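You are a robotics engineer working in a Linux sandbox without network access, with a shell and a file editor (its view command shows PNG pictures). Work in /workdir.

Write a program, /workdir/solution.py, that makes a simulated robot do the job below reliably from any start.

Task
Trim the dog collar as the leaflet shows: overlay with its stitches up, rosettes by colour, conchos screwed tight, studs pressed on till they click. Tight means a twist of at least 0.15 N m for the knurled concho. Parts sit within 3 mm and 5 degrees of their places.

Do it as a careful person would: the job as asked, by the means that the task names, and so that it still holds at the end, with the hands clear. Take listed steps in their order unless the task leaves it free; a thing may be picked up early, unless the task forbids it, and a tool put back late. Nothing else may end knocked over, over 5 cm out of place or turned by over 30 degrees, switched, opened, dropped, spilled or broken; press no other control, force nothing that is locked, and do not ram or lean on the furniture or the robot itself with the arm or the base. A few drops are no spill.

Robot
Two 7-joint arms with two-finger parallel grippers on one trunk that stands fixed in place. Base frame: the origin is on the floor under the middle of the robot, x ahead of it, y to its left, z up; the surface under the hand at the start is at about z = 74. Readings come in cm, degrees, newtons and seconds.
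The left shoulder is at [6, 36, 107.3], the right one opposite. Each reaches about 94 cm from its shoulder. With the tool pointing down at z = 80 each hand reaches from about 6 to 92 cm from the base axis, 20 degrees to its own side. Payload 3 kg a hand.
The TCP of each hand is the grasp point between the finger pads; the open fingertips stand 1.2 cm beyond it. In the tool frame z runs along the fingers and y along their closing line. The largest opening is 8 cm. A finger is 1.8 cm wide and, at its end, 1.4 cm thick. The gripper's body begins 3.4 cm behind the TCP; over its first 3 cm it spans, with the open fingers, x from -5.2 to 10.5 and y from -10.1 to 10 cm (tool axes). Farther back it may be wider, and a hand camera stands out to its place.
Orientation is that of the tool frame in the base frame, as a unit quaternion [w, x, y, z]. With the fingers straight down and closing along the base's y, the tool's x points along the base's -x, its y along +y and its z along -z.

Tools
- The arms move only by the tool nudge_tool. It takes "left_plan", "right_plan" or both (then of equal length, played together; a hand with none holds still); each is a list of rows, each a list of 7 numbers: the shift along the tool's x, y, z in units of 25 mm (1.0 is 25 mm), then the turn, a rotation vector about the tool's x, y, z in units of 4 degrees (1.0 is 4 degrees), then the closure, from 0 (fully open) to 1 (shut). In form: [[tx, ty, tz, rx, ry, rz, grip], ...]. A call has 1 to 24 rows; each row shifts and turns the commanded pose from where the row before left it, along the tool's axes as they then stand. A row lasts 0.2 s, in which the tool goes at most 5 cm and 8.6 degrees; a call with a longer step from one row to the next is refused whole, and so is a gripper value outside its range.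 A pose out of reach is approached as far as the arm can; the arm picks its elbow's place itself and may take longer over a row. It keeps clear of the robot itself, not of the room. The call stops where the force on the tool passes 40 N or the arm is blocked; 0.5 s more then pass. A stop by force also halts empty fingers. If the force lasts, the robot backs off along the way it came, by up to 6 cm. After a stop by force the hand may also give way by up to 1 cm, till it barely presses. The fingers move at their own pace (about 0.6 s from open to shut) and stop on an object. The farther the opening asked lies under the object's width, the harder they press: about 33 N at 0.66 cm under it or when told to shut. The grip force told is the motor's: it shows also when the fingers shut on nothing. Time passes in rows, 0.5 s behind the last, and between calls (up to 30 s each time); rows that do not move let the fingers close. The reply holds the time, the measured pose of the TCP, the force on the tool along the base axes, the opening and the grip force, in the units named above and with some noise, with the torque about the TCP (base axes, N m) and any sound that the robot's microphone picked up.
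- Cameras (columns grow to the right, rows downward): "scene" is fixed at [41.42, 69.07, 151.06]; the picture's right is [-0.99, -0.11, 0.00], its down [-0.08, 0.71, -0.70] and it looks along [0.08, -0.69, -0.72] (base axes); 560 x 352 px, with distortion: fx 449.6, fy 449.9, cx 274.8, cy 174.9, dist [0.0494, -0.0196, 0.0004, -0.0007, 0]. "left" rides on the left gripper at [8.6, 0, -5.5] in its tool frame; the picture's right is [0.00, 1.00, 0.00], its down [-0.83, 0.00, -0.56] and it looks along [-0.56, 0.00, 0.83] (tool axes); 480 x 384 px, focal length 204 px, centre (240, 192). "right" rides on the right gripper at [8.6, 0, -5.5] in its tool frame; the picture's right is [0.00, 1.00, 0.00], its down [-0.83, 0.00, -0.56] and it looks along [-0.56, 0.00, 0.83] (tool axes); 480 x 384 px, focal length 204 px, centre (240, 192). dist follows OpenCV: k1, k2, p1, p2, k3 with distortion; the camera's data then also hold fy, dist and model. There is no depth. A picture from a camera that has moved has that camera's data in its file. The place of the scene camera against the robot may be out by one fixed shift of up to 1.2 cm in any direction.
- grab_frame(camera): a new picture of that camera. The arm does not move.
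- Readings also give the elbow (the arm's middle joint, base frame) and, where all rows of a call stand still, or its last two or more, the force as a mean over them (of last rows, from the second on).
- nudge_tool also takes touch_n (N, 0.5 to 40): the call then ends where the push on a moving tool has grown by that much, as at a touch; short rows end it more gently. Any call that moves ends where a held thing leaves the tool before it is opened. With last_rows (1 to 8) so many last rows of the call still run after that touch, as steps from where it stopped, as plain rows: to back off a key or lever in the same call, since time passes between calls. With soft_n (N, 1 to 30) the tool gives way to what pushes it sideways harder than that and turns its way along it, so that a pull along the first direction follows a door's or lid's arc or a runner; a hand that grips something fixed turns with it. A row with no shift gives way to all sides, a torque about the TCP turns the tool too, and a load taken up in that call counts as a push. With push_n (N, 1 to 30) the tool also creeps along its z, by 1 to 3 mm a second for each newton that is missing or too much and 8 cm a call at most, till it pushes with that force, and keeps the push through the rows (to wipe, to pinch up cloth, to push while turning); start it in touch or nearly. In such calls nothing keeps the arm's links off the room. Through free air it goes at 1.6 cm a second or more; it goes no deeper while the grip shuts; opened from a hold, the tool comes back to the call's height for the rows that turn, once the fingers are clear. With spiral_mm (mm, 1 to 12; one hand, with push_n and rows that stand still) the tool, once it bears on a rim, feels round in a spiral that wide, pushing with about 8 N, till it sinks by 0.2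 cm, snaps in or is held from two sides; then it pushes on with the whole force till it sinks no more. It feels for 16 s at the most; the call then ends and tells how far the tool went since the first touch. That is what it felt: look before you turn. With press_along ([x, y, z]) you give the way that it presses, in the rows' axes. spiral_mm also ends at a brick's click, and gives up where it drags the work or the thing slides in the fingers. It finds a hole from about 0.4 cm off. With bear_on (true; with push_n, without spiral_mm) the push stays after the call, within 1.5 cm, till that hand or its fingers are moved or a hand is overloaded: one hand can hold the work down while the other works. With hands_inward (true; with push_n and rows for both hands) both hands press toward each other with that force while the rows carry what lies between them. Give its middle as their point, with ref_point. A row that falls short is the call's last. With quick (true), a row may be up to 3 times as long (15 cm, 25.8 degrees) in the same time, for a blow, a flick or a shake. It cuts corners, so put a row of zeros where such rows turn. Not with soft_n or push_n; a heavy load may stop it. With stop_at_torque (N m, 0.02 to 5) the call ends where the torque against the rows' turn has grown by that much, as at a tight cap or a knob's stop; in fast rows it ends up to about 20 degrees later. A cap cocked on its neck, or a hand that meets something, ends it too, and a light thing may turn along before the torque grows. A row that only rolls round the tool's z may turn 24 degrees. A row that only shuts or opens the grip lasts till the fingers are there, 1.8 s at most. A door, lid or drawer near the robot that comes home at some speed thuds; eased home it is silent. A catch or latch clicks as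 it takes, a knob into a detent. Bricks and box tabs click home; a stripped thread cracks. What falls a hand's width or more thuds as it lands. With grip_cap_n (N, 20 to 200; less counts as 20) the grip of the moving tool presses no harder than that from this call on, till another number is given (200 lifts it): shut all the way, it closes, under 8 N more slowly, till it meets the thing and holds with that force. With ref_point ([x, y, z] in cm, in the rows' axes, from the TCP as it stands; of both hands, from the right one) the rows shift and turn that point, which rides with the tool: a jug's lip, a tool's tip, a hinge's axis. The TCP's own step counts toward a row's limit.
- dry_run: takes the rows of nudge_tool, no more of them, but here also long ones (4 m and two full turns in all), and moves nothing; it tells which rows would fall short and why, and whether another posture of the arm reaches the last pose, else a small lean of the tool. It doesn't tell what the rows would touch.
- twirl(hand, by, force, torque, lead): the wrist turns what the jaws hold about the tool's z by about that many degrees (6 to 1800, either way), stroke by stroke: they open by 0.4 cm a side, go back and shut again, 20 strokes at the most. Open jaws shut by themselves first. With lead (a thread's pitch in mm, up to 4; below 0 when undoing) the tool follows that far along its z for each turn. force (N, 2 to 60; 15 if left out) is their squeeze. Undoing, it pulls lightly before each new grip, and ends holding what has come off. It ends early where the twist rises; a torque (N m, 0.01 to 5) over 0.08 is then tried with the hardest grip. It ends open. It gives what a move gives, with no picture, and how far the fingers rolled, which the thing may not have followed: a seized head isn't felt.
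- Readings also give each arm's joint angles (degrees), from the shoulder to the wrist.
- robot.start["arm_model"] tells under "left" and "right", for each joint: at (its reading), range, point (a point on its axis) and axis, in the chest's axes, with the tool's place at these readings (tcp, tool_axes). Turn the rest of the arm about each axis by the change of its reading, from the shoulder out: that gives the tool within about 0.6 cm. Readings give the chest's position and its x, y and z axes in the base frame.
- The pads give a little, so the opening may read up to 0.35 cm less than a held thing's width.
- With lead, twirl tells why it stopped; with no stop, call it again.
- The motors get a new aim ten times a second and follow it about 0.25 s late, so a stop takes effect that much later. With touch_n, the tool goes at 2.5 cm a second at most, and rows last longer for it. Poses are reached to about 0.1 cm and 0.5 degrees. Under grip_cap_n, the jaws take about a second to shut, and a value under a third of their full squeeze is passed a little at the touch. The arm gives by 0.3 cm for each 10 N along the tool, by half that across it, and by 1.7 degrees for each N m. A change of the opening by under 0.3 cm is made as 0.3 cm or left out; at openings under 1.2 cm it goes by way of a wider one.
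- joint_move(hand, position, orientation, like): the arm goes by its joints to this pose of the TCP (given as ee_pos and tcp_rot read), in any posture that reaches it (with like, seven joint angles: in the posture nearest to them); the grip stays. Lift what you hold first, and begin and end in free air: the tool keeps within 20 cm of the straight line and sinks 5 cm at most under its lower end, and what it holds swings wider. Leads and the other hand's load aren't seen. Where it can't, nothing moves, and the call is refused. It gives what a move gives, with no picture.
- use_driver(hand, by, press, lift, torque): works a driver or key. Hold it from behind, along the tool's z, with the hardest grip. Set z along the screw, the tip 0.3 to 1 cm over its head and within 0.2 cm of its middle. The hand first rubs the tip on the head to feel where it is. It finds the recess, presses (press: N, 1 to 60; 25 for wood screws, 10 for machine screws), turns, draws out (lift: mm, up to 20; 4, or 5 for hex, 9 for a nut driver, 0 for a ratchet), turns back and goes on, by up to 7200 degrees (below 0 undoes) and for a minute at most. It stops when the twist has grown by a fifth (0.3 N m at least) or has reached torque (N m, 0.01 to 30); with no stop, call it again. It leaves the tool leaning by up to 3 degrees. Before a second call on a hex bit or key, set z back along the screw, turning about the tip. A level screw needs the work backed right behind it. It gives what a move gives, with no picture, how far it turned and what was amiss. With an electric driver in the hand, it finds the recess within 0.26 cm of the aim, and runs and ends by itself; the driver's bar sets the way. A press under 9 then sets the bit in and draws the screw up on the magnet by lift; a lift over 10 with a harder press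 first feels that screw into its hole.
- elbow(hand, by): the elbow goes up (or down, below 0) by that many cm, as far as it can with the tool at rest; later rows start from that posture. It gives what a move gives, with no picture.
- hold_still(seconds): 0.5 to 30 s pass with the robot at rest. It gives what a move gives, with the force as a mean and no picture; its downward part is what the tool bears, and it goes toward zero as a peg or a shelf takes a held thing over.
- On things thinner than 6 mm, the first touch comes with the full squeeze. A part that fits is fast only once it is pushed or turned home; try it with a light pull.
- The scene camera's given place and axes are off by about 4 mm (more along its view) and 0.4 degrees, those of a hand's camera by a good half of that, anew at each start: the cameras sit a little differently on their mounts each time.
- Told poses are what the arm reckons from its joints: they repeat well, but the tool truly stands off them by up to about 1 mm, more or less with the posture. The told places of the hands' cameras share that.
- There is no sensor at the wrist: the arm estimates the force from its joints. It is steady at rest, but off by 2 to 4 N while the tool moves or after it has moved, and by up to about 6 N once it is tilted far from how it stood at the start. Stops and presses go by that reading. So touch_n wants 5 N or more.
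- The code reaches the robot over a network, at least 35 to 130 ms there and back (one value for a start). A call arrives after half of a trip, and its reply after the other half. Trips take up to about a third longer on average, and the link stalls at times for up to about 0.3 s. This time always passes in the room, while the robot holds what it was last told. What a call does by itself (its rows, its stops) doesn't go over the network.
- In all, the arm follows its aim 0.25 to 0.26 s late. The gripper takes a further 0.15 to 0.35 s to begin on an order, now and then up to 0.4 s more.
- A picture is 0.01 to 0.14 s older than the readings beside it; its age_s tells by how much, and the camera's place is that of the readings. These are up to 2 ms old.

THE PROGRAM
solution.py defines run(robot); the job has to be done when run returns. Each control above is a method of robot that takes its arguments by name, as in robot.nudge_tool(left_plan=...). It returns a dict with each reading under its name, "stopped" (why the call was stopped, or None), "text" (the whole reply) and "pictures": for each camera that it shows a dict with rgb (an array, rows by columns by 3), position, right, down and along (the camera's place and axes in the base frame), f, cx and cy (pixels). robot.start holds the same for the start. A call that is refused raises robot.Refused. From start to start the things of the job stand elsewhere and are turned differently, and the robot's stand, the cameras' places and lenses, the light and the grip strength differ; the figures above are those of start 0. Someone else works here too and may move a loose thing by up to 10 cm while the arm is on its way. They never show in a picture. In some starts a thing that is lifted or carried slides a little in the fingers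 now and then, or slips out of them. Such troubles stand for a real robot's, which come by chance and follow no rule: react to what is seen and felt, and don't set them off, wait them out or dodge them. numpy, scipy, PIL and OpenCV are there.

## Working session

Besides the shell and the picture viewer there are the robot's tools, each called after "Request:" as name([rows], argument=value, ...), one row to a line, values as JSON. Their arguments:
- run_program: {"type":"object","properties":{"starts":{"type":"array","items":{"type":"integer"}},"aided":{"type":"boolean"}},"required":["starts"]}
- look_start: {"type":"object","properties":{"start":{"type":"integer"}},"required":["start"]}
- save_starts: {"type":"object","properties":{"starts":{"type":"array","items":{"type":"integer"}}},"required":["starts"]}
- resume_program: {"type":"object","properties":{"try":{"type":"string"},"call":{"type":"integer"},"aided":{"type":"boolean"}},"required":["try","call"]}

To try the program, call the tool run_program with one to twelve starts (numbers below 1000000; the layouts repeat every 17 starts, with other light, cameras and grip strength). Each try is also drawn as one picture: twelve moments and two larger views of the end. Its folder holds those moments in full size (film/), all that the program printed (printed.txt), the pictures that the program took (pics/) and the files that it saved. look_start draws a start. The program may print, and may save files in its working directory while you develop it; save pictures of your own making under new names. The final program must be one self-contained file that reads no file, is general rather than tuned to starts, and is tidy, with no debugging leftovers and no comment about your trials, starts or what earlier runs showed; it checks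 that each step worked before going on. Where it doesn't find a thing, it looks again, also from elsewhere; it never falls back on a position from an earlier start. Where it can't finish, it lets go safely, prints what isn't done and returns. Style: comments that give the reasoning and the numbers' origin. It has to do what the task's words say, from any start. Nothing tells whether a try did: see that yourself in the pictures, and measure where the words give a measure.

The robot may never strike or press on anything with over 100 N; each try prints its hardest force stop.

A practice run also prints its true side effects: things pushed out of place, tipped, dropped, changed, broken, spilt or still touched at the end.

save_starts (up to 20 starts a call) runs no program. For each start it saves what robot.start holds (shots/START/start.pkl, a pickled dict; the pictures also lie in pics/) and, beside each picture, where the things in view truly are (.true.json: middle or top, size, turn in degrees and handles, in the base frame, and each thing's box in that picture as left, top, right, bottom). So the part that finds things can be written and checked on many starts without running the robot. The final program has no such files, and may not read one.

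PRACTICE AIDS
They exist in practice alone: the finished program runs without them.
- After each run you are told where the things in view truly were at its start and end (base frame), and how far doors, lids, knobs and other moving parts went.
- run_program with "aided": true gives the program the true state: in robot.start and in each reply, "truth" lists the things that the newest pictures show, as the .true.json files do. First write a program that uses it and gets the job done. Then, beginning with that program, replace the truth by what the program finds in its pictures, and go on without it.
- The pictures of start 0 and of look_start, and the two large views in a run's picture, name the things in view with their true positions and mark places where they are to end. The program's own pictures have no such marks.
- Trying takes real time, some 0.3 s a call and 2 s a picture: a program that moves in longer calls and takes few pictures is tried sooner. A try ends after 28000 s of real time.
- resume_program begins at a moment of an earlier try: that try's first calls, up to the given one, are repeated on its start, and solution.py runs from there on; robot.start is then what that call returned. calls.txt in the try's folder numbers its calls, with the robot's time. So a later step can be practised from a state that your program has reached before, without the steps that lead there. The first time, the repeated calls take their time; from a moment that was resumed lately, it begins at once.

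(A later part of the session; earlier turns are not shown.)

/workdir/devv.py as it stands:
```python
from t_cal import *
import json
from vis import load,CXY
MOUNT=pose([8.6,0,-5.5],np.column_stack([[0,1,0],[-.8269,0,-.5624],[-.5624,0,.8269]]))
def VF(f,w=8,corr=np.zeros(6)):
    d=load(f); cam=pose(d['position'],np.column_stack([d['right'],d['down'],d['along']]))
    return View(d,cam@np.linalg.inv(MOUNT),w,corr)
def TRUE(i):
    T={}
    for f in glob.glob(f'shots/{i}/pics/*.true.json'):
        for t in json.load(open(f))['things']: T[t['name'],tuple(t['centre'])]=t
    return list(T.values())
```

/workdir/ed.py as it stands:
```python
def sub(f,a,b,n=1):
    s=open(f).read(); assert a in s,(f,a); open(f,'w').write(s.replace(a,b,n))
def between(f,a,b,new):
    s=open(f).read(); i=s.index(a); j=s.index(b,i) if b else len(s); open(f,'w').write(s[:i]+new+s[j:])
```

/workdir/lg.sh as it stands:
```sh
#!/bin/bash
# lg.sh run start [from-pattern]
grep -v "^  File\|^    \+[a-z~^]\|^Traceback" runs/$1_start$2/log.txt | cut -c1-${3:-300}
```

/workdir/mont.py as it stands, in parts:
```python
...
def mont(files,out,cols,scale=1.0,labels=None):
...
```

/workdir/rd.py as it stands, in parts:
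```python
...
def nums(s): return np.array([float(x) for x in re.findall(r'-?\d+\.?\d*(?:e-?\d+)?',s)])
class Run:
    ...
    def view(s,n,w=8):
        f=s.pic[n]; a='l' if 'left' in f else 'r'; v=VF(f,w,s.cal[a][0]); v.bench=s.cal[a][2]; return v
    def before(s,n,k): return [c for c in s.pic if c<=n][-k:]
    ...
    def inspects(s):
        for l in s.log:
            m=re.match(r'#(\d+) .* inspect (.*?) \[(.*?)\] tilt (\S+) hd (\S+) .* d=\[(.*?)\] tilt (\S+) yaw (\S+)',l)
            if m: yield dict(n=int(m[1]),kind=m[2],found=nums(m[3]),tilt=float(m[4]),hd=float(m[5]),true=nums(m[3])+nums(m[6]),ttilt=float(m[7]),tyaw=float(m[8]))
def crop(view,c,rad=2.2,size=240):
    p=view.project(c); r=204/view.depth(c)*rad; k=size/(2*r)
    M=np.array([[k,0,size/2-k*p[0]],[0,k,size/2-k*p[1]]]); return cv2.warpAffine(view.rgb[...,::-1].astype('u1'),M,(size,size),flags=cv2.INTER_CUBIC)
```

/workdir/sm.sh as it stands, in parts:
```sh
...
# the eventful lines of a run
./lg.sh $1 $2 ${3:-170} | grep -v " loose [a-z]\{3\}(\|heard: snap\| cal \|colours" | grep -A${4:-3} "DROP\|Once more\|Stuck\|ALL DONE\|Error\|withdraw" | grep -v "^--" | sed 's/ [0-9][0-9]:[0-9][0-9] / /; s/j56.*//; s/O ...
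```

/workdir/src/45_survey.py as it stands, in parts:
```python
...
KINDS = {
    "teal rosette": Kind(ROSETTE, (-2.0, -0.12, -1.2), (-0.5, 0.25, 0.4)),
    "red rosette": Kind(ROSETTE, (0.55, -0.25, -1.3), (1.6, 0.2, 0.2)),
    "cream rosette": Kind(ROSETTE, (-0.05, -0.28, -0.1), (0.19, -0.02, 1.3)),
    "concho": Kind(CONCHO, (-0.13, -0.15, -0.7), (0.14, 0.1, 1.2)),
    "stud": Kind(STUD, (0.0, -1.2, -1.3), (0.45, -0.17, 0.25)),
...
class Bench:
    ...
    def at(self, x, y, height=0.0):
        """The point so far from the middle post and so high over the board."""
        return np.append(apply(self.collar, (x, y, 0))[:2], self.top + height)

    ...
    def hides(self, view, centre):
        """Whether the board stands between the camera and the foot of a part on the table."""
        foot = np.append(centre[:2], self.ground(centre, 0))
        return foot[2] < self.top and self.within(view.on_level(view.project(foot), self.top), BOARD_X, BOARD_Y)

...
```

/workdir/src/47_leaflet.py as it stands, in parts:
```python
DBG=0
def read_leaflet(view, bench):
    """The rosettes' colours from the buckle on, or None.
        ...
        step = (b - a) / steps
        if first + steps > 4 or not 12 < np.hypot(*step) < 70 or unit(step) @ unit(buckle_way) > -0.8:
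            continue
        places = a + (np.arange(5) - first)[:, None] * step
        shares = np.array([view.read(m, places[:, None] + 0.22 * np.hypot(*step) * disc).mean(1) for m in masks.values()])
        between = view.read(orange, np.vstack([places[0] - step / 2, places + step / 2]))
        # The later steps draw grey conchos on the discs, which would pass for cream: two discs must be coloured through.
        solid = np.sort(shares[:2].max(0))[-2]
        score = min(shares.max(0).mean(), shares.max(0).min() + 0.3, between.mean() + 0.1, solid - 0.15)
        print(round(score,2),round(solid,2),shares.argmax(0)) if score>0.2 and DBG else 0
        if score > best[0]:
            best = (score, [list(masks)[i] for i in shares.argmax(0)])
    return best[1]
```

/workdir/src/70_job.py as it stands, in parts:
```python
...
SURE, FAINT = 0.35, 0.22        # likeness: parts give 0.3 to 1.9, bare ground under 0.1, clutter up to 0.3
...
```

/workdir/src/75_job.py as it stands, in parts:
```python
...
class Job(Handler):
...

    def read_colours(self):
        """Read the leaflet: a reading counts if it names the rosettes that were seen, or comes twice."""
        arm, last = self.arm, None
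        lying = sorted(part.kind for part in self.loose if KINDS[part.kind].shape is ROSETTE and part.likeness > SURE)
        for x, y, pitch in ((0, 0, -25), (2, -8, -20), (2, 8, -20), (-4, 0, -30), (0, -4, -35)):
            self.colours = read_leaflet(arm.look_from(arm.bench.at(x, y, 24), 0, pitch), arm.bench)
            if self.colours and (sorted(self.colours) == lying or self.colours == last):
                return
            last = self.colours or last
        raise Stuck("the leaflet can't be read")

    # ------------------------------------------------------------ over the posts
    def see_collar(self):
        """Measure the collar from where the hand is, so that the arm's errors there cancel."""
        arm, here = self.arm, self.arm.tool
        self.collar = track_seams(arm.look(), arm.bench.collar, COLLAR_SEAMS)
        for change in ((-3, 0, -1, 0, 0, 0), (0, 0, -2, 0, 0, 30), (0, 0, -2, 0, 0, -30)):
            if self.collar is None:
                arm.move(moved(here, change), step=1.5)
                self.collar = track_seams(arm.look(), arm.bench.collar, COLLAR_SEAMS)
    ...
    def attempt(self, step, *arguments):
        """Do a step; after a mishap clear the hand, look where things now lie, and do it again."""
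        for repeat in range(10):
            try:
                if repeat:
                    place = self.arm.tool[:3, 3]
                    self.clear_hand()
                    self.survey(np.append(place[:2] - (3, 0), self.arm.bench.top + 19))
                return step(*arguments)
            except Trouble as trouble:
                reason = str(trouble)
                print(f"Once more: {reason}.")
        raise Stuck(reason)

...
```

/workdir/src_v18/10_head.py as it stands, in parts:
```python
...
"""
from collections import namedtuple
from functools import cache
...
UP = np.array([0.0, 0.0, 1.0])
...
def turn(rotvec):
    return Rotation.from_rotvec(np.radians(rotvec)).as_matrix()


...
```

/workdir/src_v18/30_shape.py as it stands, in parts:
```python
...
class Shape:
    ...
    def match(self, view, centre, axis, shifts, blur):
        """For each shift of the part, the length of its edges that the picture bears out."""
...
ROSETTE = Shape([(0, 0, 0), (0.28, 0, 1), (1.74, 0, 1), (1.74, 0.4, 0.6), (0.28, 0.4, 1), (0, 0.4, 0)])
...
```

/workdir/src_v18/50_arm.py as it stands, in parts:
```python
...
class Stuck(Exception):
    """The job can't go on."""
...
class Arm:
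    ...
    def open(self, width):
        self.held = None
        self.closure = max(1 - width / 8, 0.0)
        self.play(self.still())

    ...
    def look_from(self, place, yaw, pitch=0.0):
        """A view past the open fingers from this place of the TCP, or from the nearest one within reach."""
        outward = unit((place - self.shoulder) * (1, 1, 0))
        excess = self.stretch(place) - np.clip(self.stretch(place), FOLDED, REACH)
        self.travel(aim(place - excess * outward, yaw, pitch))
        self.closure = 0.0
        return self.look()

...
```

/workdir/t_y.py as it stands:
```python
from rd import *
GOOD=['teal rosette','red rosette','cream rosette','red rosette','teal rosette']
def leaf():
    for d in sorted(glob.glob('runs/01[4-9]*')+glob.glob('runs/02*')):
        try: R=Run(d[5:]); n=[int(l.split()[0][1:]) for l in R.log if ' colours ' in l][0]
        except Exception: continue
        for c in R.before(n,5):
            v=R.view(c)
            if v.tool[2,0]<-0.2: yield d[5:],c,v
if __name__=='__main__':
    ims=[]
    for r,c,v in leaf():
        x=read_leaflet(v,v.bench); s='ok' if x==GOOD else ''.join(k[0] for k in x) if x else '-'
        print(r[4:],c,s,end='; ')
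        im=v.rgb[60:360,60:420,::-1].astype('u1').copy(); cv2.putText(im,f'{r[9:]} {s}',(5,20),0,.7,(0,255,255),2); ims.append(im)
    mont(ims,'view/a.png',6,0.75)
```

```bash
cd /workdir && python3 - <<'EOF'
from ed import *
f='src/47_leaflet.py'
sub(f,"        print(round(score,2),round(solid,2),shares.argmax(0)) if score>0.2 and DBG else 0\n","")
sub(f,"DBG=0\n","")
sub(f,"shares.max(0).min() + 0.3, between.mean() + 0.1, solid - 0.15)","shares.max(0).min() + 0.3, between.mean() + 0.1, between.min() + 0.45, solid - 0.1)")
f='src/75_job.py'
between(f,'    def read_colours','    # ------------------------------------------------------------ over the posts','''    def read_colours(self):
        """Read the leaflet, pitched so that it shows above the fingers.

        It takes two like readings that name just the rosettes that were seen, or four that don't.
        """
        arm, votes = self.arm, Counter()
        lying = sorted(part.kind for part in self.loose if KINDS[part.kind].shape is ROSETTE and part.likeness > SURE)
        for (x, height), y in product(((0, 24), (2, 21), (-3, 26)), (0, -5, 5)):
            self.colours = read_leaflet(arm.look_from(arm.bench.at(x, y, height), 0, -35), arm.bench)
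            if self.colours:
                votes[self.colours] += 1 + (sorted(self.colours) == lying)
                if votes[self.colours] >= 4:
                    return
        raise Stuck("the leaflet can't be read")

''')
sub('src/47_leaflet.py',"[list(masks)[i] for i in shares.argmax(0)]","tuple(list(masks)[i] for i in shares.argmax(0))")
sub('src/10_head.py',"import namedtuple","import Counter, namedtuple")
sub('t_y.py',"x==GOOD","x==tuple(GOOD)")
EOF
./build.sh; python3 t_y.py; echo;  ./lg.sh 019 29 200 | sed 's/ [0-9][0-9]:[0-9][0-9] / /; s/j56.*//; s/Once more://; s/TRUE [a-z]* [a-z]*//; s/  */ /g' | grep -v " cal \| loose \|heard" | sed -n '/DROP/,$p' | grep -A9 "DROP" | grep -v "^--" | cut -c1-130
```

```text
start102 80 ok; start102 83 -; start102 86 -; start104 80 ok; start114 80 ok; start5 80 ok; start102 72 ok; start102 75 -; start104 72 ok; start12 72 ok; start5 72 ok; start35 72 ok; start38 72 ok; start41 72 ok; start50 72 ok; start35 72 ok; start43 72 ok; start44 72 ok; start47 72 ok; start17 72 crcrt; start17 75 -; start24 72 ok; start25 72 ok; start29 72 ok; 
DROP red rosette at -0.4 8.2 0
 induced drop.
#193 t205 l sat 2 None [0.21, 0.29, 0.25] d=[-1.43 1.75 0.01] tilt 11 yaw -73.0
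#203 t212 l inspect red rosette [58.93 -7.39 76.36] tilt 0 hd 0 [0.81 0.96 1.02] d=[ 0.07 -0.11 0.04] tilt 0 yaw -90.0
#214 t223 l pick [-0.04 -0. 0.87] [-0. 0. -1.] yaw -90 pitch -0 w 3.48 28.3 
 #224 nudge_tool t251 [51.9, 13.16, 77.7] F [1.1, -0.9, 9.8] w 3.48 ['the left tool went since the first touch: [-0.15, 0.24, -0.0
#224 t251 l thread False sunk 0.64 of 0.95 col [-0. -0.07 0.02] d=[ 0.06 -0.07 0.05] tilt 1 yaw -90.0
 the red rosette doesn't go on its post.
#233 t262 l put_down [44.51 6.58 75.76] pitch 0 
#257 t287 l sat 2 None [0.12, 0.27, 0.25] d=[-1.63 1.95 -0.09] tilt 11 yaw -73.0
DROP cream rosette at 2.6 -0.7 0
 induced drop.
#389 t425 r sat 0 None [0.13, 0.28, 0.26] d=[-0.06 0.09 -0.37] tilt 0 yaw -90.0
#399 t432 r inspect cream rosette [54.58 5.66 76.07] tilt 0 hd 0 [0.64 0.23 0.45] d=[0.02 0.04 0.13] tilt 11 yaw -90.0
#410 t444 r pick [-0.01 0. 1.06] [ 0.01 0. -1. ] yaw 0 pitch 0 w 3.48 28.0 
#419 t456 r thread True sunk 0.93 of 0.95 col [-0.02 0.04 -0. ] d=[-0.08 -0.01 0.21] tilt 10 yaw 1.0
#426 t461 r sat 0 -0.14 [0.76] d=[-0.06 -0.01 0.03] tilt 0 yaw 0.0
#436 t468 r inspect red rosette [44.65 6.38 75.62] tilt 0 hd 0 [0.66 0.88 0.82] d=[-0.05 0.12 -0.02] tilt 0 yaw -90.0
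#447 t478 r pick [-0.03 -0. 1.14] [-0.01 -0. -1. ] yaw 90 pitch -0 w 3.48 28.3 
#456 t489 r thread True sunk 1.06 of 0.95 col [-0.02 0.04 0.03] d=[-0.1 0.11 0. ] tilt 1 yaw -89.0
DROP concho at -0.8 -4.8 35
 induced drop.
#668 t724 r sat -2 None [0.18, 0.18, 0.16] d=[ 0.04 -0.01 -0.81] tilt 0 yaw -94.0
#687 t744 r inspect concho [50.47 2.03 76.96] tilt 29 hd 158 [0.52 0.32 0.5 0.24 0.7 0.46] d=[-0.07 -0.03 0.04] tilt 29 yaw 38.0
#697 t756 r pick [0.09 0. 0.88] [ 0.38 0. -0.93] yaw -22 pitch -8 w 2.25 28.1 
#705 t768 r put_down [44.57 4.96 76.09] pitch 22 
#716 t778 r inspect concho [44.57 5.05 76.07] tilt 0 hd 0 [1.11 0.4 0.55] d=[-0.07 0.05 0.03] tilt 0 yaw 58.0
#727 t788 r pick [-0.03 0. 0.7 ] [-0. 0. -1.] yaw 90 pitch -0 w 2.25 27.9 
#736 t798 r thread True sunk 0.29 of 0.30 col [0.08 0.02 0. ] d=[-0.07 0.03 0.05] tilt 0 yaw 58.0
#742 t802 r sat -2 0.40 [0.62] d=[-0.06 0.09 0.39] tilt 0 yaw 58.0
DROP concho at 1.9 0.3 0
 induced drop.
#790 t853 r sat 0 None [0.12, 0.09, 0.21] d=[-0.16 0.09 -0.82] tilt 0 yaw 1.0
#799 t859 r inspect concho [37.04 21. 76.07] tilt 0 hd 0 [1.18 0.37 0.57] d=[-0.04 0. 0.03] tilt 0 yaw 18.0
#810 t869 r pick [-0.02 0. 0.74] [ 0.01 -0. -1. ] yaw 90 pitch 0 w 2.16 27.7 
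 #820 nudge_tool t896 [51.94, 6.54, 78.29] F [-0.7, -1.1, 7.5] w 2.16 ['the right tool went since the first touch: [-0.17, -0.04, 
#820 t896 r thread True sunk 0.33 of 0.30 col [0.04 0.03 0.01] d=[-0.12 0. -0.01] tilt 0 yaw 21.0
#826 t901 r sat 0 0.30 [0.73] d=[-0.16 -0.01 0.38] tilt 0 yaw 21.0
#838 t914 r inspect concho [46.01 19.1 76.07] tilt 0 hd 0 [1.02 0.38 0.62] d=[-0.01 0. 0.03] tilt 0 yaw -156.0
#849 t925 r pick [-0.04 0. 0.66] [-0. -0. -1.] yaw 30 pitch -0 w 2.31 27.9 
DROP concho at -1.6 11.2 20
 induced drop.
#1026 t1142 l sat 4 None [0.17, 0.16, 0.18] d=[ 0.06 0.05 -0.85] tilt 0 yaw -87.0
#1045 t1162 l inspect concho [47.67 17.42 76.08] tilt 180 hd -180 [0.94 0.41 0.48 0.67 0.96 0.9 ] d=[ 0.03 -0.02 0.02] tilt 180 ya
#1057 t1175 l pick [0.04 0. 1.24] [0.47 0. 0.88] yaw 30 pitch -28 w 2.25 28.3 
#1065 t1185 l put_down [41.42 12.59 77.06] pitch 52 
#1086 t1209 l inspect concho [41.58 13. 76.51] tilt 90 hd -180 [0.38 0.47 0.49 0.42 0.25 0.49] d=[ 0.02 -0. -0.01] tilt 90 yaw -89
#1098 t1222 l pick [0.21 0. 0.47] [ 0.96 -0. -0.27] yaw -0 pitch -16 w 2.16 27.9 
#1106 t1234 l put_down [39.89 11.08 76.73] pitch 52 
#1117 t1244 l inspect concho [40.15 11.21 76.08] tilt 0 hd 0 [0.44 0.62 0.67] d=[ 0.05 -0.01 0.02] tilt 0 yaw -23.0
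DROP stud at 0.1 9.1 0
 induced drop.
#1232 t1359 l sat 3 None [0.26, 0.34, 0.21] d=[ 0.16 3.05 -0.39] tilt 0 yaw -87.0
#1241 t1366 l inspect stud [35.11 -4.73 76.03] tilt 0 hd 0 [1.47 1.12 1.12] d=[ 0.09 -0.07 -0.03] tilt 0 yaw -62.0
#1252 t1376 l pick [-0.06 -0. 0.77] [ 0. 0. -1.] yaw -90 pitch 0 w 1.14 28.1 
DROP stud at -0.1 9.9 20
 induced drop.
#1278 t1406 l sat 3 None [0.44, 0.28, 0.25] d=[-0.24 0.85 0.21] tilt 28 yaw -58.0
#1297 t1426 l inspect stud [51.64 17.08 77. ] tilt 26 hd -127 [0.34 0.25 0.04 0.3 1.05 0.27] d=[ 0.06 -0.08 -0. ] tilt 28 yaw -58.
#1304 t1445 l raked [-0.3 10.53 1.1 ] -> [-2.28 10.58 2.81] [-0.1, 0.3, 2.7]
 the fingers find no room at the stud.
#1323 t1467 l sat 3 None [0.22, 0.3, 0.21] d=[-1.14 0.85 0.01] tilt 90 yaw -65.0
#1342 t1486 l inspect stud [50.67 17.02 76.79] tilt 87 hd -155 [0.58 0.26 0.12 0.55 1.2 0.18] d=[ 0.13 -0.02 0.01] tilt 90 yaw -65
#1349 t1505 l raked [-1.27 10.47 0.89] -> [-3.1 10.58 2.67] [0.2, 0.5, -0.7]
 the fingers find no room at the stud.
DROP stud at 0.9 2.4 35
 induced drop.
#1459 t1620 l sat 1 None [0.37, 0.3, 0.09] d=[1.07 0.05 0.02] tilt 0 yaw 135.0
#1468 t1626 l inspect stud [52.94 9.89 76.78] tilt 0 hd 0 [0.37 0.17 0.35] d=[ 0.06 -0.09 0.02] tilt 0 yaw 135.0
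#1474 t1638 l raked [1.01 3.34 0.9 ] -> [2.95 3.34 2.69] [0.8, -1.0, -0.3]
 the fingers find no room at the stud.
#1493 t1658 l sat 1 None [0.23, 0.32, 0.24] d=[ 0.07 3.05 -0.38] tilt 0 yaw 16.0
#1502 t1665 l inspect stud [39.32 -9.94 76.03] tilt 0 hd 0 [1.4 1.1 1.13] d=[ 0.08 -0.06 -0.03] tilt 0 yaw 1.0
#1513 t1675 l pick [-0.01 -0. 0.81] [ 0. 0. -1.] yaw -75 pitch 0 w 1.14 28.4 
DROP stud at 0.3 2.5 0
 induced drop.
#1538 t1704 l sat 1 None [0.35, 0.31, 0.35] d=[ 0.57 -1.05 0.02] tilt 0 yaw -8.0
#1547 t1710 l inspect stud [52.44 8.75 76.78] tilt 0 hd 0 [0.42 0.41 0.34] d=[ 0.06 -0.05 0.02] tilt 0 yaw -8.0
#1557 t1720 l pick [-0.45 0. 0.64] [ 0. -0. -1.] yaw -90 pitch 0 w 1.2 28.1 
#1566 t1728 l thread True sunk 0.40 of 0.40 col [-0. -0.08 0. ] d=[ 0.09 -0.13 -0.02] tilt 0 yaw -8.0
#1572 t1733 l sat 1 0.16 [0.7] d=[ 0.07 -0.15 0.12] tilt 0 yaw -9.0
#1591 t1750 l inspect stud [ 42.23 -12.44 76.03] tilt 0 hd 0 [1.4 1.07 1.09] d=[9.77 6.04 0.37] tilt 0 yaw -94.0
#1602 t1761 l pick [ 0. -0. 0.77] [-0. 0. -1.] yaw -90 pitch -0 w 1.14 28.5 
DROP stud at -1.0 -2.5 20
 induced drop.
#1628 t1791 l sat -1 None [0.2, 0.3, 0.34] d=[ 0.07 3.05 -0.38] tilt 0 yaw 6.0
#1647 t1810 l inspect stud [50.98 4.33 76.99] tilt 19 hd -90 [0.78 0.64 0.16 0.6 1.06 0.4 ] d=[ 1.02 2.07 -0.59] tilt 0 yaw 6.0
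#1660 t1830 l pick [-0.17 -0. 0.83] [ 0.36 0. -0.93] yaw -104 pitch 40 w 1.17 28.1 
#1668 t1843 l put_down [44.42 5.06 76.04] pitch 21 
#1689 t1867 l inspect stud [55.92 11.27 76.03] tilt 0 hd 0 [0.71 0.39 0.54 0.4 0.39 0.09] d=[-0.02 -0.17 -0.03] tilt 90 yaw 140.0
#1701 t1885 l pick [-0.45 0. 0.8 ] [ 0. 0. -1.] yaw -180 pitch 0 w 1.32 28.2 
DROP stud at -0.1 -2.7 20
 induced drop.
#1727 t1915 l sat -1 None [0.38, 0.39, 0.27] d=[0.37 0.65 0.02] tilt 127 yaw -124.0
#1746 t1935 l inspect stud [52.22 4.02 76.77] tilt 129 hd -4 [0.3 0.4 0.23 0.26 0.91 0.39] d=[ 0.08 -0.02 0.03] tilt 127 yaw -124.
#1753 t1954 l raked [ 0.3 -2.53 0.9 ] -> [ 2.13 -2.47 2.92] [1.0, -0.1, -0.5]
 the fingers find no room at the stud.
#1772 t1975 l sat -1 None [0.29, 0.23, 0.22] d=[0.67 0.75 0.02] tilt 153 yaw -127.0
#1791 t1995 l inspect stud [52.57 4.18 76.75] tilt 151 hd -24 [0.86 0.48 0.27 0.61 0.84 0.59] d=[ 0.03 -0.08 0.05] tilt 153 yaw -1
#1798 t2012 l raked [ 0.64 -2.37 0.88] -> [ 2.58 -2.36 2.84] [0.3, 1.0, 1.0]
 the fingers find no room at the stud.
```

```bash
cd /workdir && cat > ev.sh <<'EOF'
#!/bin/bash
# ev.sh run start from to [width]: the lines between two calls, without surveys
./lg.sh $1 $2 300 | sed 's/ [0-9][0-9]:[0-9][0-9] / /; s/j56.*//; s/Once more://; s/TRUE [a-z]* [a-z]*//; s/  */ /g' | awk -v a=$3 -v b=$4 '{ if (match($0,/^ ?#[0-9]+/)) { n=substr($0,RSTART,RLENGTH); gsub(/[ #]/,"",n); n+=0 } if (n>=a && n<=b) print }' | grep -v " cal \|heard" | grep -v "${6:- loose [a-z][a-z][a-z](\| loose $}" | cut -c1-${5:-140}
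EOF
chmod +x ev.sh; ./lg.sh 019 29 400 | grep -B4 -A2 "arm was stopped" | cut -c1-330; ./ev.sh 019 29 1800 2060; echo; ./lg.sh 019 24 60 | grep -B1 "DROP\|Stuck" | grep "^#\|DROP\|Stuck" | cut -c1-40 | paste - - 
```

```text
#867 t945 07:40 r loose stu(-7,-8)0.7 stu(-6,-14)0.6 con(-17,35)0.3 stu(-13,-16)1.0 stu(-10,-19)0.8 stu(-7,-18)0.7 stu(-17,-11)0.8
#870 t949 07:47 r loose stu(-17,-11)0.8 stu(-7,-18)0.8 stu(-13,-16)0.8 stu(-7,-8)0.8 stu(-10,-19)0.7 stu(-6,-15)0.7 con(-17,35)0.3
#873 t952 07:53 r loose stu(-7,-8)1.0 stu(-7,-18)1.0 stu(-10,-19)0.9 stu(-6,-15)0.9 stu(-17,-11)0.8 stu(-13,-16)0.8 con(-17,35)0.3
   #874 nudge_tool t956 [41.03, 33.05, 95.74] F [0.0, 0.5, -1.5] w 8.01 ['stops so far: 1, the hardest at 40 N', 'stopped in row 8 (right hand): the force on the tool passed its limit at 40 N (the readings are from after the stop) (hand on the other arm); the commanded pose is now the measured one']
Once more: the right arm was stopped: stopped in row 8 (right hand): the force on the tool passed its limit at 40 N (the readings are from after the stop) (hand on the other arm); the commanded pose is now the measured one.
#879 t960 08:02 r loose stu(-7,-8)1.0 stu(-7,-18)1.0 stu(-10,-19)0.9 stu(-6,-15)0.9 stu(-17,-11)0.8 stu(-13,-16)0.8
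#882 t962 08:07 r loose stu(-7,-8)0.8 stu(-6,-14)0.6 stu(-7,-18)1.0 stu(-10,-19)0.9 stu(-17,-11)0.8 stu(-13,-16)0.8
#1817 t2034 l sat -1 None [0.19, 0.38, 0.25] d=[ 1.97 0.55 -0.28] tilt 85 yaw -65.0
#1836 t2053 l inspect stud [54.03 4.05 76.62] tilt 31 hd 13 [0.01 0.29 0.2 0.47 0.18 0.24] d=[-0.13 -0.15 -0.12] tilt 85 yaw -65.0
#1844 t2074 l raked [ 2.1 -2.49 0.75] -> [ 4. -2.52 2.54] [0.6, 0.7, 2.4]
 the fingers find no room at the stud.
#1864 t2096 l sat -1 None [0.26, 0.31, 0.37] d=[-0.03 3.05 -0.78] tilt 0 yaw -90.0
#1873 t2102 l inspect stud [44.39 5.2 76.03] tilt 0 hd 0 [1.5 1.32 1.26] d=[ 7.51 1.2 -0.03] tilt 0 yaw -90.0
#1884 t2113 l pick [-0.02 0. 0.75] [-0. -0. -1.] yaw -90 pitch -0 w 1.2 27.9 
#1893 t2122 l thread True sunk 0.42 of 0.40 col [-0. -0.05 0. ] d=[ 0.05 -3.2 -1.82] tilt 0 yaw 58.0
#1899 t2127 l sat -1 0.18 [0.6] d=[-0.03 3.05 -0.78] tilt 0 yaw -90.0
#1931 t2164 l inspect stud [57.61 5.28 75.99] tilt 89 hd -126 [0.82 0.79 1.06 0.89 0.64 0.8 ] d=[0.09 0.02 0.01] tilt 90 yaw -36.0
#1943 t2176 l pick [0.24 0. 1.03] [ 0.96 -0. -0.29] yaw 53 pitch -16 w 1.11 28.0 
#1951 t2188 l put_down [39.93 4.96 76.41] pitch 52 
#1962 t2198 l inspect stud [40.19 5.09 76.03] tilt 0 hd 0 [1.55 1.26 1.2 ] d=[ 0.11 -0.09 -0.03] tilt 0 yaw -23.0
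#1973 t2208 l pick [0.06 0. 0.72] [-0. 0. -1.] yaw -90 pitch -0 w 1.14 27.8 
#1982 t2218 l thread True sunk 0.37 of 0.40 col [ 0.03 -0.02 0.02] d=[ 0.08 -0.04 -0.04] tilt 0 yaw -23.0
#1988 t2222 l sat -3 0.16 [0.59] d=[ 0.08 -0.15 0.13] tilt 0 yaw -23.0
#2018 t2253 l inspect stud [56.4 15.17 76.03] tilt 0 hd 0 [ 0.69 0.6 0.53 0.58 0.36 -0.01] d=[ 0.1 -0.07 -0.03] tilt 90 yaw 180.0
#2030 t2270 l pick [0.03 0. 0.66] [ 0.01 -0. -1. ] yaw -180 pitch 0 w 1.14 27.5 
 #2040 nudge_tool t2290 [52.21, -8.73, 77.43] F [-0.9, 0.7, 0.5] w 1.14 ['the left tool went since the first touch: [0.13, 0.75, -0.5]', 'st
#2040 t2290 l thread True sunk 0.56 of 0.40 col [0.06 0.02 0.02] d=[ 0.07 -0. 0.03] tilt 91 yaw -90.0
#2046 t2294 l sat -5 0.24 [0.69] d=[0.28 0.75 0.04] tilt 90 yaw -91.0
 the stud doesn't click.

#162 t184 44:34 l pick [ 0.02 -0.    0.8	DROP red rosette at 1.1 4.6 0
#301 t349 50:09 r pick [-0.02  0.    0.9	DROP red rosette at -1.8 -4.8 0
#510 t574 55:56 r pick [-0.03  0.    0.7	DROP concho at 0.7 -6.6 35
#594 t664 58:11 r pick [-0.01  0.    0.7	DROP concho at -1.2 0.6 20
Stuck no concho is to be found ('concho'	#1040 t1225 11:47 l pick [0.04 0.   0.72
DROP stud at 0.0 9.6 0	#1089 t1277 13:19 l pick [-0.05  0.    0
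DROP stud at 1.1 1.8 0	#1190 t1391 16:17 l pick [0.4  0.   0.62
DROP stud at 0.4 -3.8 0	#1235 t1439 17:20 l pick [-0.01 -0.    0
DROP stud at 0.8 -3.0 0	#1598 t1879 29:24 l pick [-0.03 -0.    0
DROP stud at 0.2 -11.0 35	#1691 t1992 33:16 l pick [-0.03 -0.    0
DROP stud at 0.6 -8.7 0	Stuck no loose stud lies where one was s
<run_path>.Stuck: no loose stud lies whe	
```

```bash
cd /workdir && cat t_m.py; ./ev.sh 019 24 590 720 150 "xxx" | cut -c1-150; ./ev.sh 019 24 1080 1700
```

```text
from rd import *
import time,sys
from multiprocessing import Pool
def job(r):
    R=Run(r); out=[]
    prev=0
    for I in R.inspects():
        l=[l for l in R.log if l.startswith('#%d '%I['n']) and 'inspect' in l][0]
        k=len(nums(re.findall(r'\[(.*?)\]',l)[1]))
        shape=KINDS[I['kind']].shape
        if np.linalg.norm(I['true']-I['found'])>1: continue
        cs=R.before(I["n"],k if "014" in r else 6 if k>3 else 3)
        vs=[R.view(n) for n in cs]; b=vs[0].bench
        vs=vs[:3]+[v for v in vs[3:] if not b.hides(v,I['true'])]
        g=I['true']+(0.3,-0.3,0.1); res=[]
        for V in ([vs[:3],vs] if k>3 else [vs]):
            f=locate(shape,V,g,b.ground); t=angle_between(f.axis,UP)
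            res.append((round(t),(f.centre-I['true']).round(2),round(shape.clearance(f.centre,f.axis,b.ground),2)))
        t=res[-1][0]
        if shape is ROSETTE: t=min(t,180-t)
        bad=abs(t-I['ttilt'])>8 or abs(res[-1][1]).max()>0.25
        if bad or k>3: out.append(f"{'BAD' if bad else '   '} {r} {I['n']} {I['kind']} true {I['ttilt']} {res}")
    return out,len(list(R.inspects()))
with Pool(2) as p:
    for o,n in p.imap(job,[r[5:] for r in sorted(glob.glob('runs/01[46]*'))]): print(n,*o,sep='\n')
#594 t664 r pick [-0.01 0. 0.75] [ 0. -0. -1.] yaw 90 pitch 0 w 2.16 41.7 
DROP concho at -1.2 0.6 20
 induced drop.
#606 t678 r loose stu(-13,-13)1.0 stu(-7,-4)0.8 stu(-7,-13)0.7 stu(-6,-19)0.6 con(-3,0)0.4 con(-10,22)0.4 stu(-19,-5)0.7 con(-17,35)0.3 stu(-18,-24)0.
#620 t694 r sat 0 None [0.19, 0.15, 0.12] d=[ 0.2 -0.05 -0.78] tilt 0 yaw -95.0
#629 t700 r inspect concho [54.03 6.78 76.48] tilt 0 hd 0 [1.11 0.54 0.46] d=[ 0.07 -0.08 0.02] tilt 2 yaw 14.0
#640 t713 r pick [0.02 0. 0.7 ] [-0.01 0. -1. ] yaw 0 pitch -0 w 2.21 41.8 
#649 t724 r thread True sunk 0.27 of 0.30 col [-0. 0.02 -0.04] d=[ 0.1 -0.01 0.05] tilt 1 yaw 106.0
#655 t728 r sat 0 0.36 [0.62] d=[ 0.1 -0.05 0.42] tilt 0 yaw 110.0
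#666 t742 l inspect concho [46.75 28.62 76.06] tilt 0 hd 0 [0.61 0.55 0.38] d=[0.05 0.08 0.04] tilt 0 yaw 11.0
#677 t754 l pick [ 0.03 -0. 0.7 ] [-0. -0. -1.] yaw -90 pitch -0 w 2.26 42.2 
#686 t764 l thread True sunk 0.31 of 0.30 col [-0.02 0.01 0.02] d=[ 0.08 0.06 -0.02] tilt 0 yaw 11.0
#692 t768 l sat 2 0.38 [0.7] d=[-0.07 0.1 0.39] tilt 0 yaw 11.0
#695 t773 l loose stu(-19,-5)0.6 stu(-7,-4)0.5 stu(-7,-13)0.5 con(-17,35)0.2 stu(-13,-13)1.0 stu(-6,-18)0.6 stu(-18,-23)0.8
#698 t778 l loose stu(-19,-6)0.6 stu(-13,-13)0.6 stu(-18,-23)0.6 stu(-7,-13)0.6 stu(-7,-4)0.5 stu(-6,-18)0.5 con(-17,35)0.2
#701 t782 l loose stu(-7,-13)0.8 stu(-6,-4)0.8 stu(-6,-18)0.7 stu(12,-11)0.2 stu(-19,-6)0.6 stu(-13,-13)0.6 stu(-18,-23)0.6 con(-17,35)0.2
#704 t786 l loose stu(-7,-3)0.5 stu(-7,-13)0.8 stu(-6,-18)0.7 stu(12,-11)0.2 stu(-19,-6)0.6 stu(-13,-13)0.6 stu(-18,-23)0.6
#707 t792 l loose stu(-19,-6)0.6 stu(-7,-13)0.5 stu(-18,-24)0.5 stu(-13,-13)0.5 stu(-6,-19)0.4 stu(-6,-4)0.4 stu(12,-11)0.2
#710 t796 l loose stu(-6,-18)0.6 stu(-13,-13)0.5 stu(-19,-5)0.5 stu(-7,-13)0.5 stu(-7,-4)0.5 stu(-18,-24)0.4 stu(12,-11)0.2
#713 t800 l loose stu(-6,-18)0.6 stu(-13,-13)0.5 stu(-19,-5)0.5 stu(-7,-13)0.5 stu(-7,-4)0.5 stu(-18,-24)0.4 stu(12,-11)0.2
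#716 t806 l loose stu(-7,-13)0.9 stu(-6,-5)0.7 stu(-6,-19)0.7 stu(-13,-13)0.5 stu(-19,-5)0.5 stu(-18,-24)0.4
 no concho is to be found.
#1089 t1277 l pick [-0.05 0. 0.78] [ 0. 0. -1.] yaw -90 pitch 0 w 1.17 41.7 
DROP stud at 1.1 1.8 0
 induced drop.
#1114 t1307 l sat 1 None [0.36, 0.34, 0.29] d=[ 0.02 -3.1 -0.76] tilt 0 yaw -90.0
#1123 t1314 l inspect stud [ 51.46 -12.22 76.01] tilt 0 hd 0 [1.22 0.97 0.94] d=[ 0.04 0.02 -0.01] tilt 0 yaw 23.0
#1134 t1326 l pick [ 0.03 -0. 0.7 ] [-0. -0. -1.] yaw -165 pitch -0 w 1.17 41.9 
#1143 t1337 l thread True sunk 0.42 of 0.40 col [-0.01 -0.03 0.01] d=[ 0.08 -0.06 0.07] tilt 0 yaw 99.0
#1149 t1342 l sat 1 0.04 [0.54] d=[0.02 0. 0.14] tilt 0 yaw 99.0
#1178 t1373 l inspect stud [37.78 0.85 74.61] tilt 0 hd 0 [1.02 0.66 0.21 0.94 0.58] d=[ 0.02 0.05 -0.01] tilt 0 yaw -134.0
#1190 t1391 l pick [0.4 0. 0.62] [ 0. 0. -1.] yaw -180 pitch 0 w 1.2 42.0 
DROP stud at 0.4 -3.8 0
 induced drop.
#1215 t1421 l sat -1 None [0.3, 0.37, 0.29] d=[-0.09 -3.1 -0.36] tilt 0 yaw -8.0
#1224 t1427 l inspect stud [62.85 3.24 76.01] tilt 0 hd 0 [1.03 0.47 0.52] d=[ 0.05 0.16 -0.01] tilt 127 yaw -108.0
#1235 t1439 l pick [-0.01 -0. 0.77] [-0.01 -0. -1. ] yaw -150 pitch -0 w 1.3 41.5 
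DROP stud at 0.8 -3.0 0
 induced drop.
#1260 t1469 l sat -1 None [0.3, 0.32, 0.27] d=[ 2.41 -0.5 -0.26] tilt 3 yaw -122.0
#1279 t1489 l inspect stud [63.43 10.35 76.04] tilt 28 hd 126 [0.98 1.14 0.71 0.5 0.69 0.37] d=[-0.03 0.05 -0.04] tilt 90 yaw 60.0
#1290 t1504 l pick [ 0.49 -0. 0.76] [ 0.46 -0. -0.89] yaw -68 pitch -0 w 1.27 41.7 
#1298 t1517 l put_down [49.47 10.89 76.43] pitch 27 
#1319 t1541 l inspect stud [48.46 10.24 75.86] tilt 158 hd -144 [1.3 0.87 1.15 0.47 0.76 0.57] d=[0.04 0.06 0.14] tilt 153 yaw 147.0
#1331 t1553 l pick [0.2 0. 1.14] [ 0.69 -0. 0.72] yaw 36 pitch -20 w 1.12 41.7 
#1339 t1565 l put_down [46.54 10.87 76.23] pitch 46 
#1360 t1589 l inspect stud [46.89 10.8 76.09] tilt 24 hd 155 [0.68 0.86 0.65 0.67 0.93 0.54] d=[-0.09 -0. -0.09] tilt 90 yaw 92.0
#1371 t1602 l pick [ 0.14 -0. 0.75] [ 0.45 -0. -0.89] yaw -25 pitch 0 w 1.27 42.5 
#1379 t1614 l put_down [46.46 10.88 76.25] pitch 27 
#1400 t1638 l inspect stud [45.47 10.36 75.84] tilt 156 hd -165 [1.3 0.77 0.9 0.61 0.73 0.5 ] d=[0.03 0.04 0.16] tilt 153 yaw 140.0
#1412 t1651 l pick [0.11 0. 1.24] [ 0.71 -0. 0.7 ] yaw 15 pitch -20 w 1.14 42.4 
#1420 t1663 l put_down [46.52 10.83 76.09] pitch 45 
#1441 t1687 l inspect stud [46.77 10.85 76.09] tilt 25 hd 156 [0.77 0.9 0.63 0.65 0.9 0.51] d=[-0.07 0.05 -0.09] tilt 90 yaw 92.0
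#1452 t1700 l pick [0.12 0. 0.8 ] [ 0.42 0. -0.91] yaw -24 pitch 0 w 1.25 41.8 
#1460 t1712 l put_down [46.47 10.9 76.22] pitch 25 
#1481 t1736 l inspect stud [46.28 10.79 76.11] tilt 33 hd 52 [0.47 0.24 1.12 0.54 0.78 0.48] d=[-0.18 -0.09 -0.11] tilt 90 yaw 113.0
#1493 t1752 l pick [ 0.12 -0. 0.69] [ 0.54 0. -0.84] yaw -127 pitch 0 w 1.27 42.3 
#1501 t1766 l put_down [46.41 10.86 76.36] pitch 33 
 the stud won't stand upright.
#1521 t1788 l sat -1 None [0.36, 0.37, 0.27] d=[ 2.41 -0.5 -0.26] tilt 3 yaw -122.0
#1530 t1795 l inspect stud [ 38.97 -17.13 76.01] tilt 0 hd 0 [1.15 0.83 0.74] d=[ 0.03 0.03 -0.01] tilt 0 yaw -153.0
#1541 t1806 l pick [ 0.02 -0. 0.8 ] [ 0. -0. -1.] yaw -90 pitch 0 w 1.12 41.7 
 #1551 nudge_tool t1828 [56.87, 3.2, 77.7] F [1.1, 1.8, -1.4] w 1.12 ['the left tool went since the first touch: [-0.16, 0.01, -0.37]', 'sto
#1551 t1828 l thread True sunk 0.42 of 0.40 col [0. 0.01 0.01] d=[0.04 0.06 0.07] tilt 1 yaw -154.0
#1557 t1832 l sat -1 0.16 [0.69] d=[-0.09 0. 0.14] tilt 0 yaw -154.0
#1586 t1863 l inspect stud [46.17 10.66 76.01] tilt 0 hd 0 [0.58 0.68 0.58 0.2 0.69 0.57] d=[ 0.13 0.04 -0.01] tilt 90 yaw -113.0
#1598 t1879 l pick [-0.03 -0. 0.7 ] [ 0. -0. -1.] yaw -90 pitch 0 w 1.25 41.5 
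DROP stud at 0.2 -11.0 35
 induced drop.
#1618 t1903 l sat -3 -0.24 [0.53] d=[ 0.1 -0.9 0.04] tilt 90 yaw -106.0
 the stud doesn't click.
#1651 t1940 l sat -3 None [0.4, 0.32, 0.34] d=[ 0.1 -0.9 0.04] tilt 90 yaw -106.0
#1679 t1975 l inspect stud [62.34 1.14 76.01] tilt 0 hd 0 [0.82 0.65 0.75 0.65 0.59 0.52] d=[-0.04 0.16 -0.01] tilt 90 yaw -153.0
#1691 t1992 l pick [-0.03 -0. 0.72] [ 0. 0. -1.] yaw -165 pitch 0 w 1.2 42.0 
DROP stud at 0.6 -8.7 0
 induced drop.
```

```bash
cd /workdir && cat > t_z.py <<'EOF'
from rd import *
from t_s import draw
import pickle,os
def cases2(pats=('01[46789]*','02*')):
    out=[]
    for d in sorted(sum([glob.glob('runs/'+p) for p in pats],[])):
        r=d[5:]
        try: R=Run(r)
        except Exception: continue
        for I in R.inspects():
            l=[l for l in R.log if l.startswith('#%d '%I['n']) and 'inspect' in l][0]
            k=len(nums(re.findall(r'\[(.*?)\]',l)[1]))
            if np.linalg.norm(I['true']-I['found'])>0.6 or ('stud' in I['kind'])!=('brass' in l): continue
            I.update(r=r,cs=R.before(I["n"],k if r<'015' else 6 if k>3 else 3),k=k); out.append(I)
    return out
RS={}
def views_of(I):
    R=RS.get(I['r']) or RS.setdefault(I['r'],Run(I['r']))
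    vs=[R.view(n) for n in I['cs']]; b=vs[0].bench
    return vs[:3]+[v for v in vs[3:] if not b.hides(v,I['true'])],b
def true_axis(I): return turn((I['tyaw']-90)*UP)@turn((0,I['ttilt'],0))@UP
if __name__=='__main__':
    C=cases2(); pickle.dump(C,open('cases.pkl','wb'))
    from collections import Counter
    print(Counter((I['kind'][-7:],I['ttilt']>5) for I in C))
    S=[I for I in C if I['kind']=='stud' and I['ttilt']>5]
    for I in S: print(I['r'],I['n'],I['k'],'true',I['ttilt'],I['tyaw'],'found',I['tilt'],I['hd'])
    ims=[]
    for I in [I for I in S if abs(I['tilt']-I['ttilt'])>20][:8:2]:
        vs,b=views_of(I); ims+=[crop(v,I['true'],1.3,200) for v in vs]+[np.zeros((200,200,3),'u1')]*(6-len(vs))
    mont(ims,'view/a.png',6,1.0)
EOF
python3 t_z.py
```

```text
Counter({('stud', False): 104, ('concho', False): 92, ('rosette', False): 81, ('concho', True): 40, ('stud', True): 40, ('rosette', True): 20})
014_start104 634 2 true 90.0 -65.0 found 180.0 -180.0
014_start104 661 2 true 90.0 -65.0 found 88.0 21.0
016_start104 433 6 true 90.0 -65.0 found 92.0 23.0
019_start24 1224 3 true 127.0 -108.0 found 0.0 0.0
019_start24 1279 6 true 90.0 60.0 found 28.0 126.0
019_start24 1319 6 true 153.0 147.0 found 158.0 -144.0
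019_start24 1360 6 true 90.0 92.0 found 24.0 155.0
019_start24 1400 6 true 153.0 140.0 found 156.0 -165.0
019_start24 1441 6 true 90.0 92.0 found 25.0 156.0
019_start24 1481 6 true 90.0 113.0 found 33.0 52.0
019_start24 1586 6 true 90.0 -113.0 found 0.0 0.0
019_start24 1679 6 true 90.0 -153.0 found 0.0 0.0
019_start25 1311 6 true 126.0 -139.0 found 125.0 115.0
019_start25 1504 3 true 90.0 -91.0 found 0.0 0.0
019_start25 1847 6 true 90.0 116.0 found 27.0 173.0
019_start25 1887 6 true 90.0 115.0 found 32.0 39.0
019_start25 2027 6 true 124.0 -39.0 found 125.0 5.0
019_start25 2081 6 true 90.0 -104.0 found 0.0 0.0
019_start25 2137 6 true 90.0 -84.0 found 19.0 66.0
019_start25 2179 6 true 90.0 46.0 found 149.0 -77.0
019_start25 2220 6 true 90.0 -38.0 found 28.0 62.0
019_start25 2261 6 true 90.0 89.0 found 22.0 164.0
019_start25 2301 6 true 90.0 -90.0 found 23.0 168.0
019_start25 2341 6 true 90.0 -91.0 found 23.0 164.0
019_start25 2399 6 true 90.0 91.0 found 23.0 166.0
019_start25 2439 6 true 90.0 90.0 found 20.0 153.0
019_start25 2559 6 true 90.0 -96.0 found 23.0 166.0
019_start25 2599 6 true 90.0 -89.0 found 19.0 176.0
019_start25 2647 3 true 90.0 112.0 found 0.0 0.0
019_start25 2718 6 true 90.0 90.0 found 28.0 168.0
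019_start25 2763 6 true 153.0 112.0 found 153.0 178.0
019_start25 2808 6 true 90.0 90.0 found 90.0 0.0
019_start29 1297 6 true 28.0 -58.0 found 26.0 -127.0
019_start29 1342 6 true 90.0 -65.0 found 87.0 -155.0
019_start29 1689 6 true 90.0 140.0 found 0.0 0.0
019_start29 1746 6 true 127.0 -124.0 found 129.0 -4.0
019_start29 1791 6 true 153.0 -127.0 found 151.0 -24.0
019_start29 1836 6 true 85.0 -65.0 found 31.0 13.0
019_start29 1931 6 true 90.0 -36.0 found 89.0 -126.0
019_start29 2018 6 true 90.0 180.0 found 0.0 0.0
```

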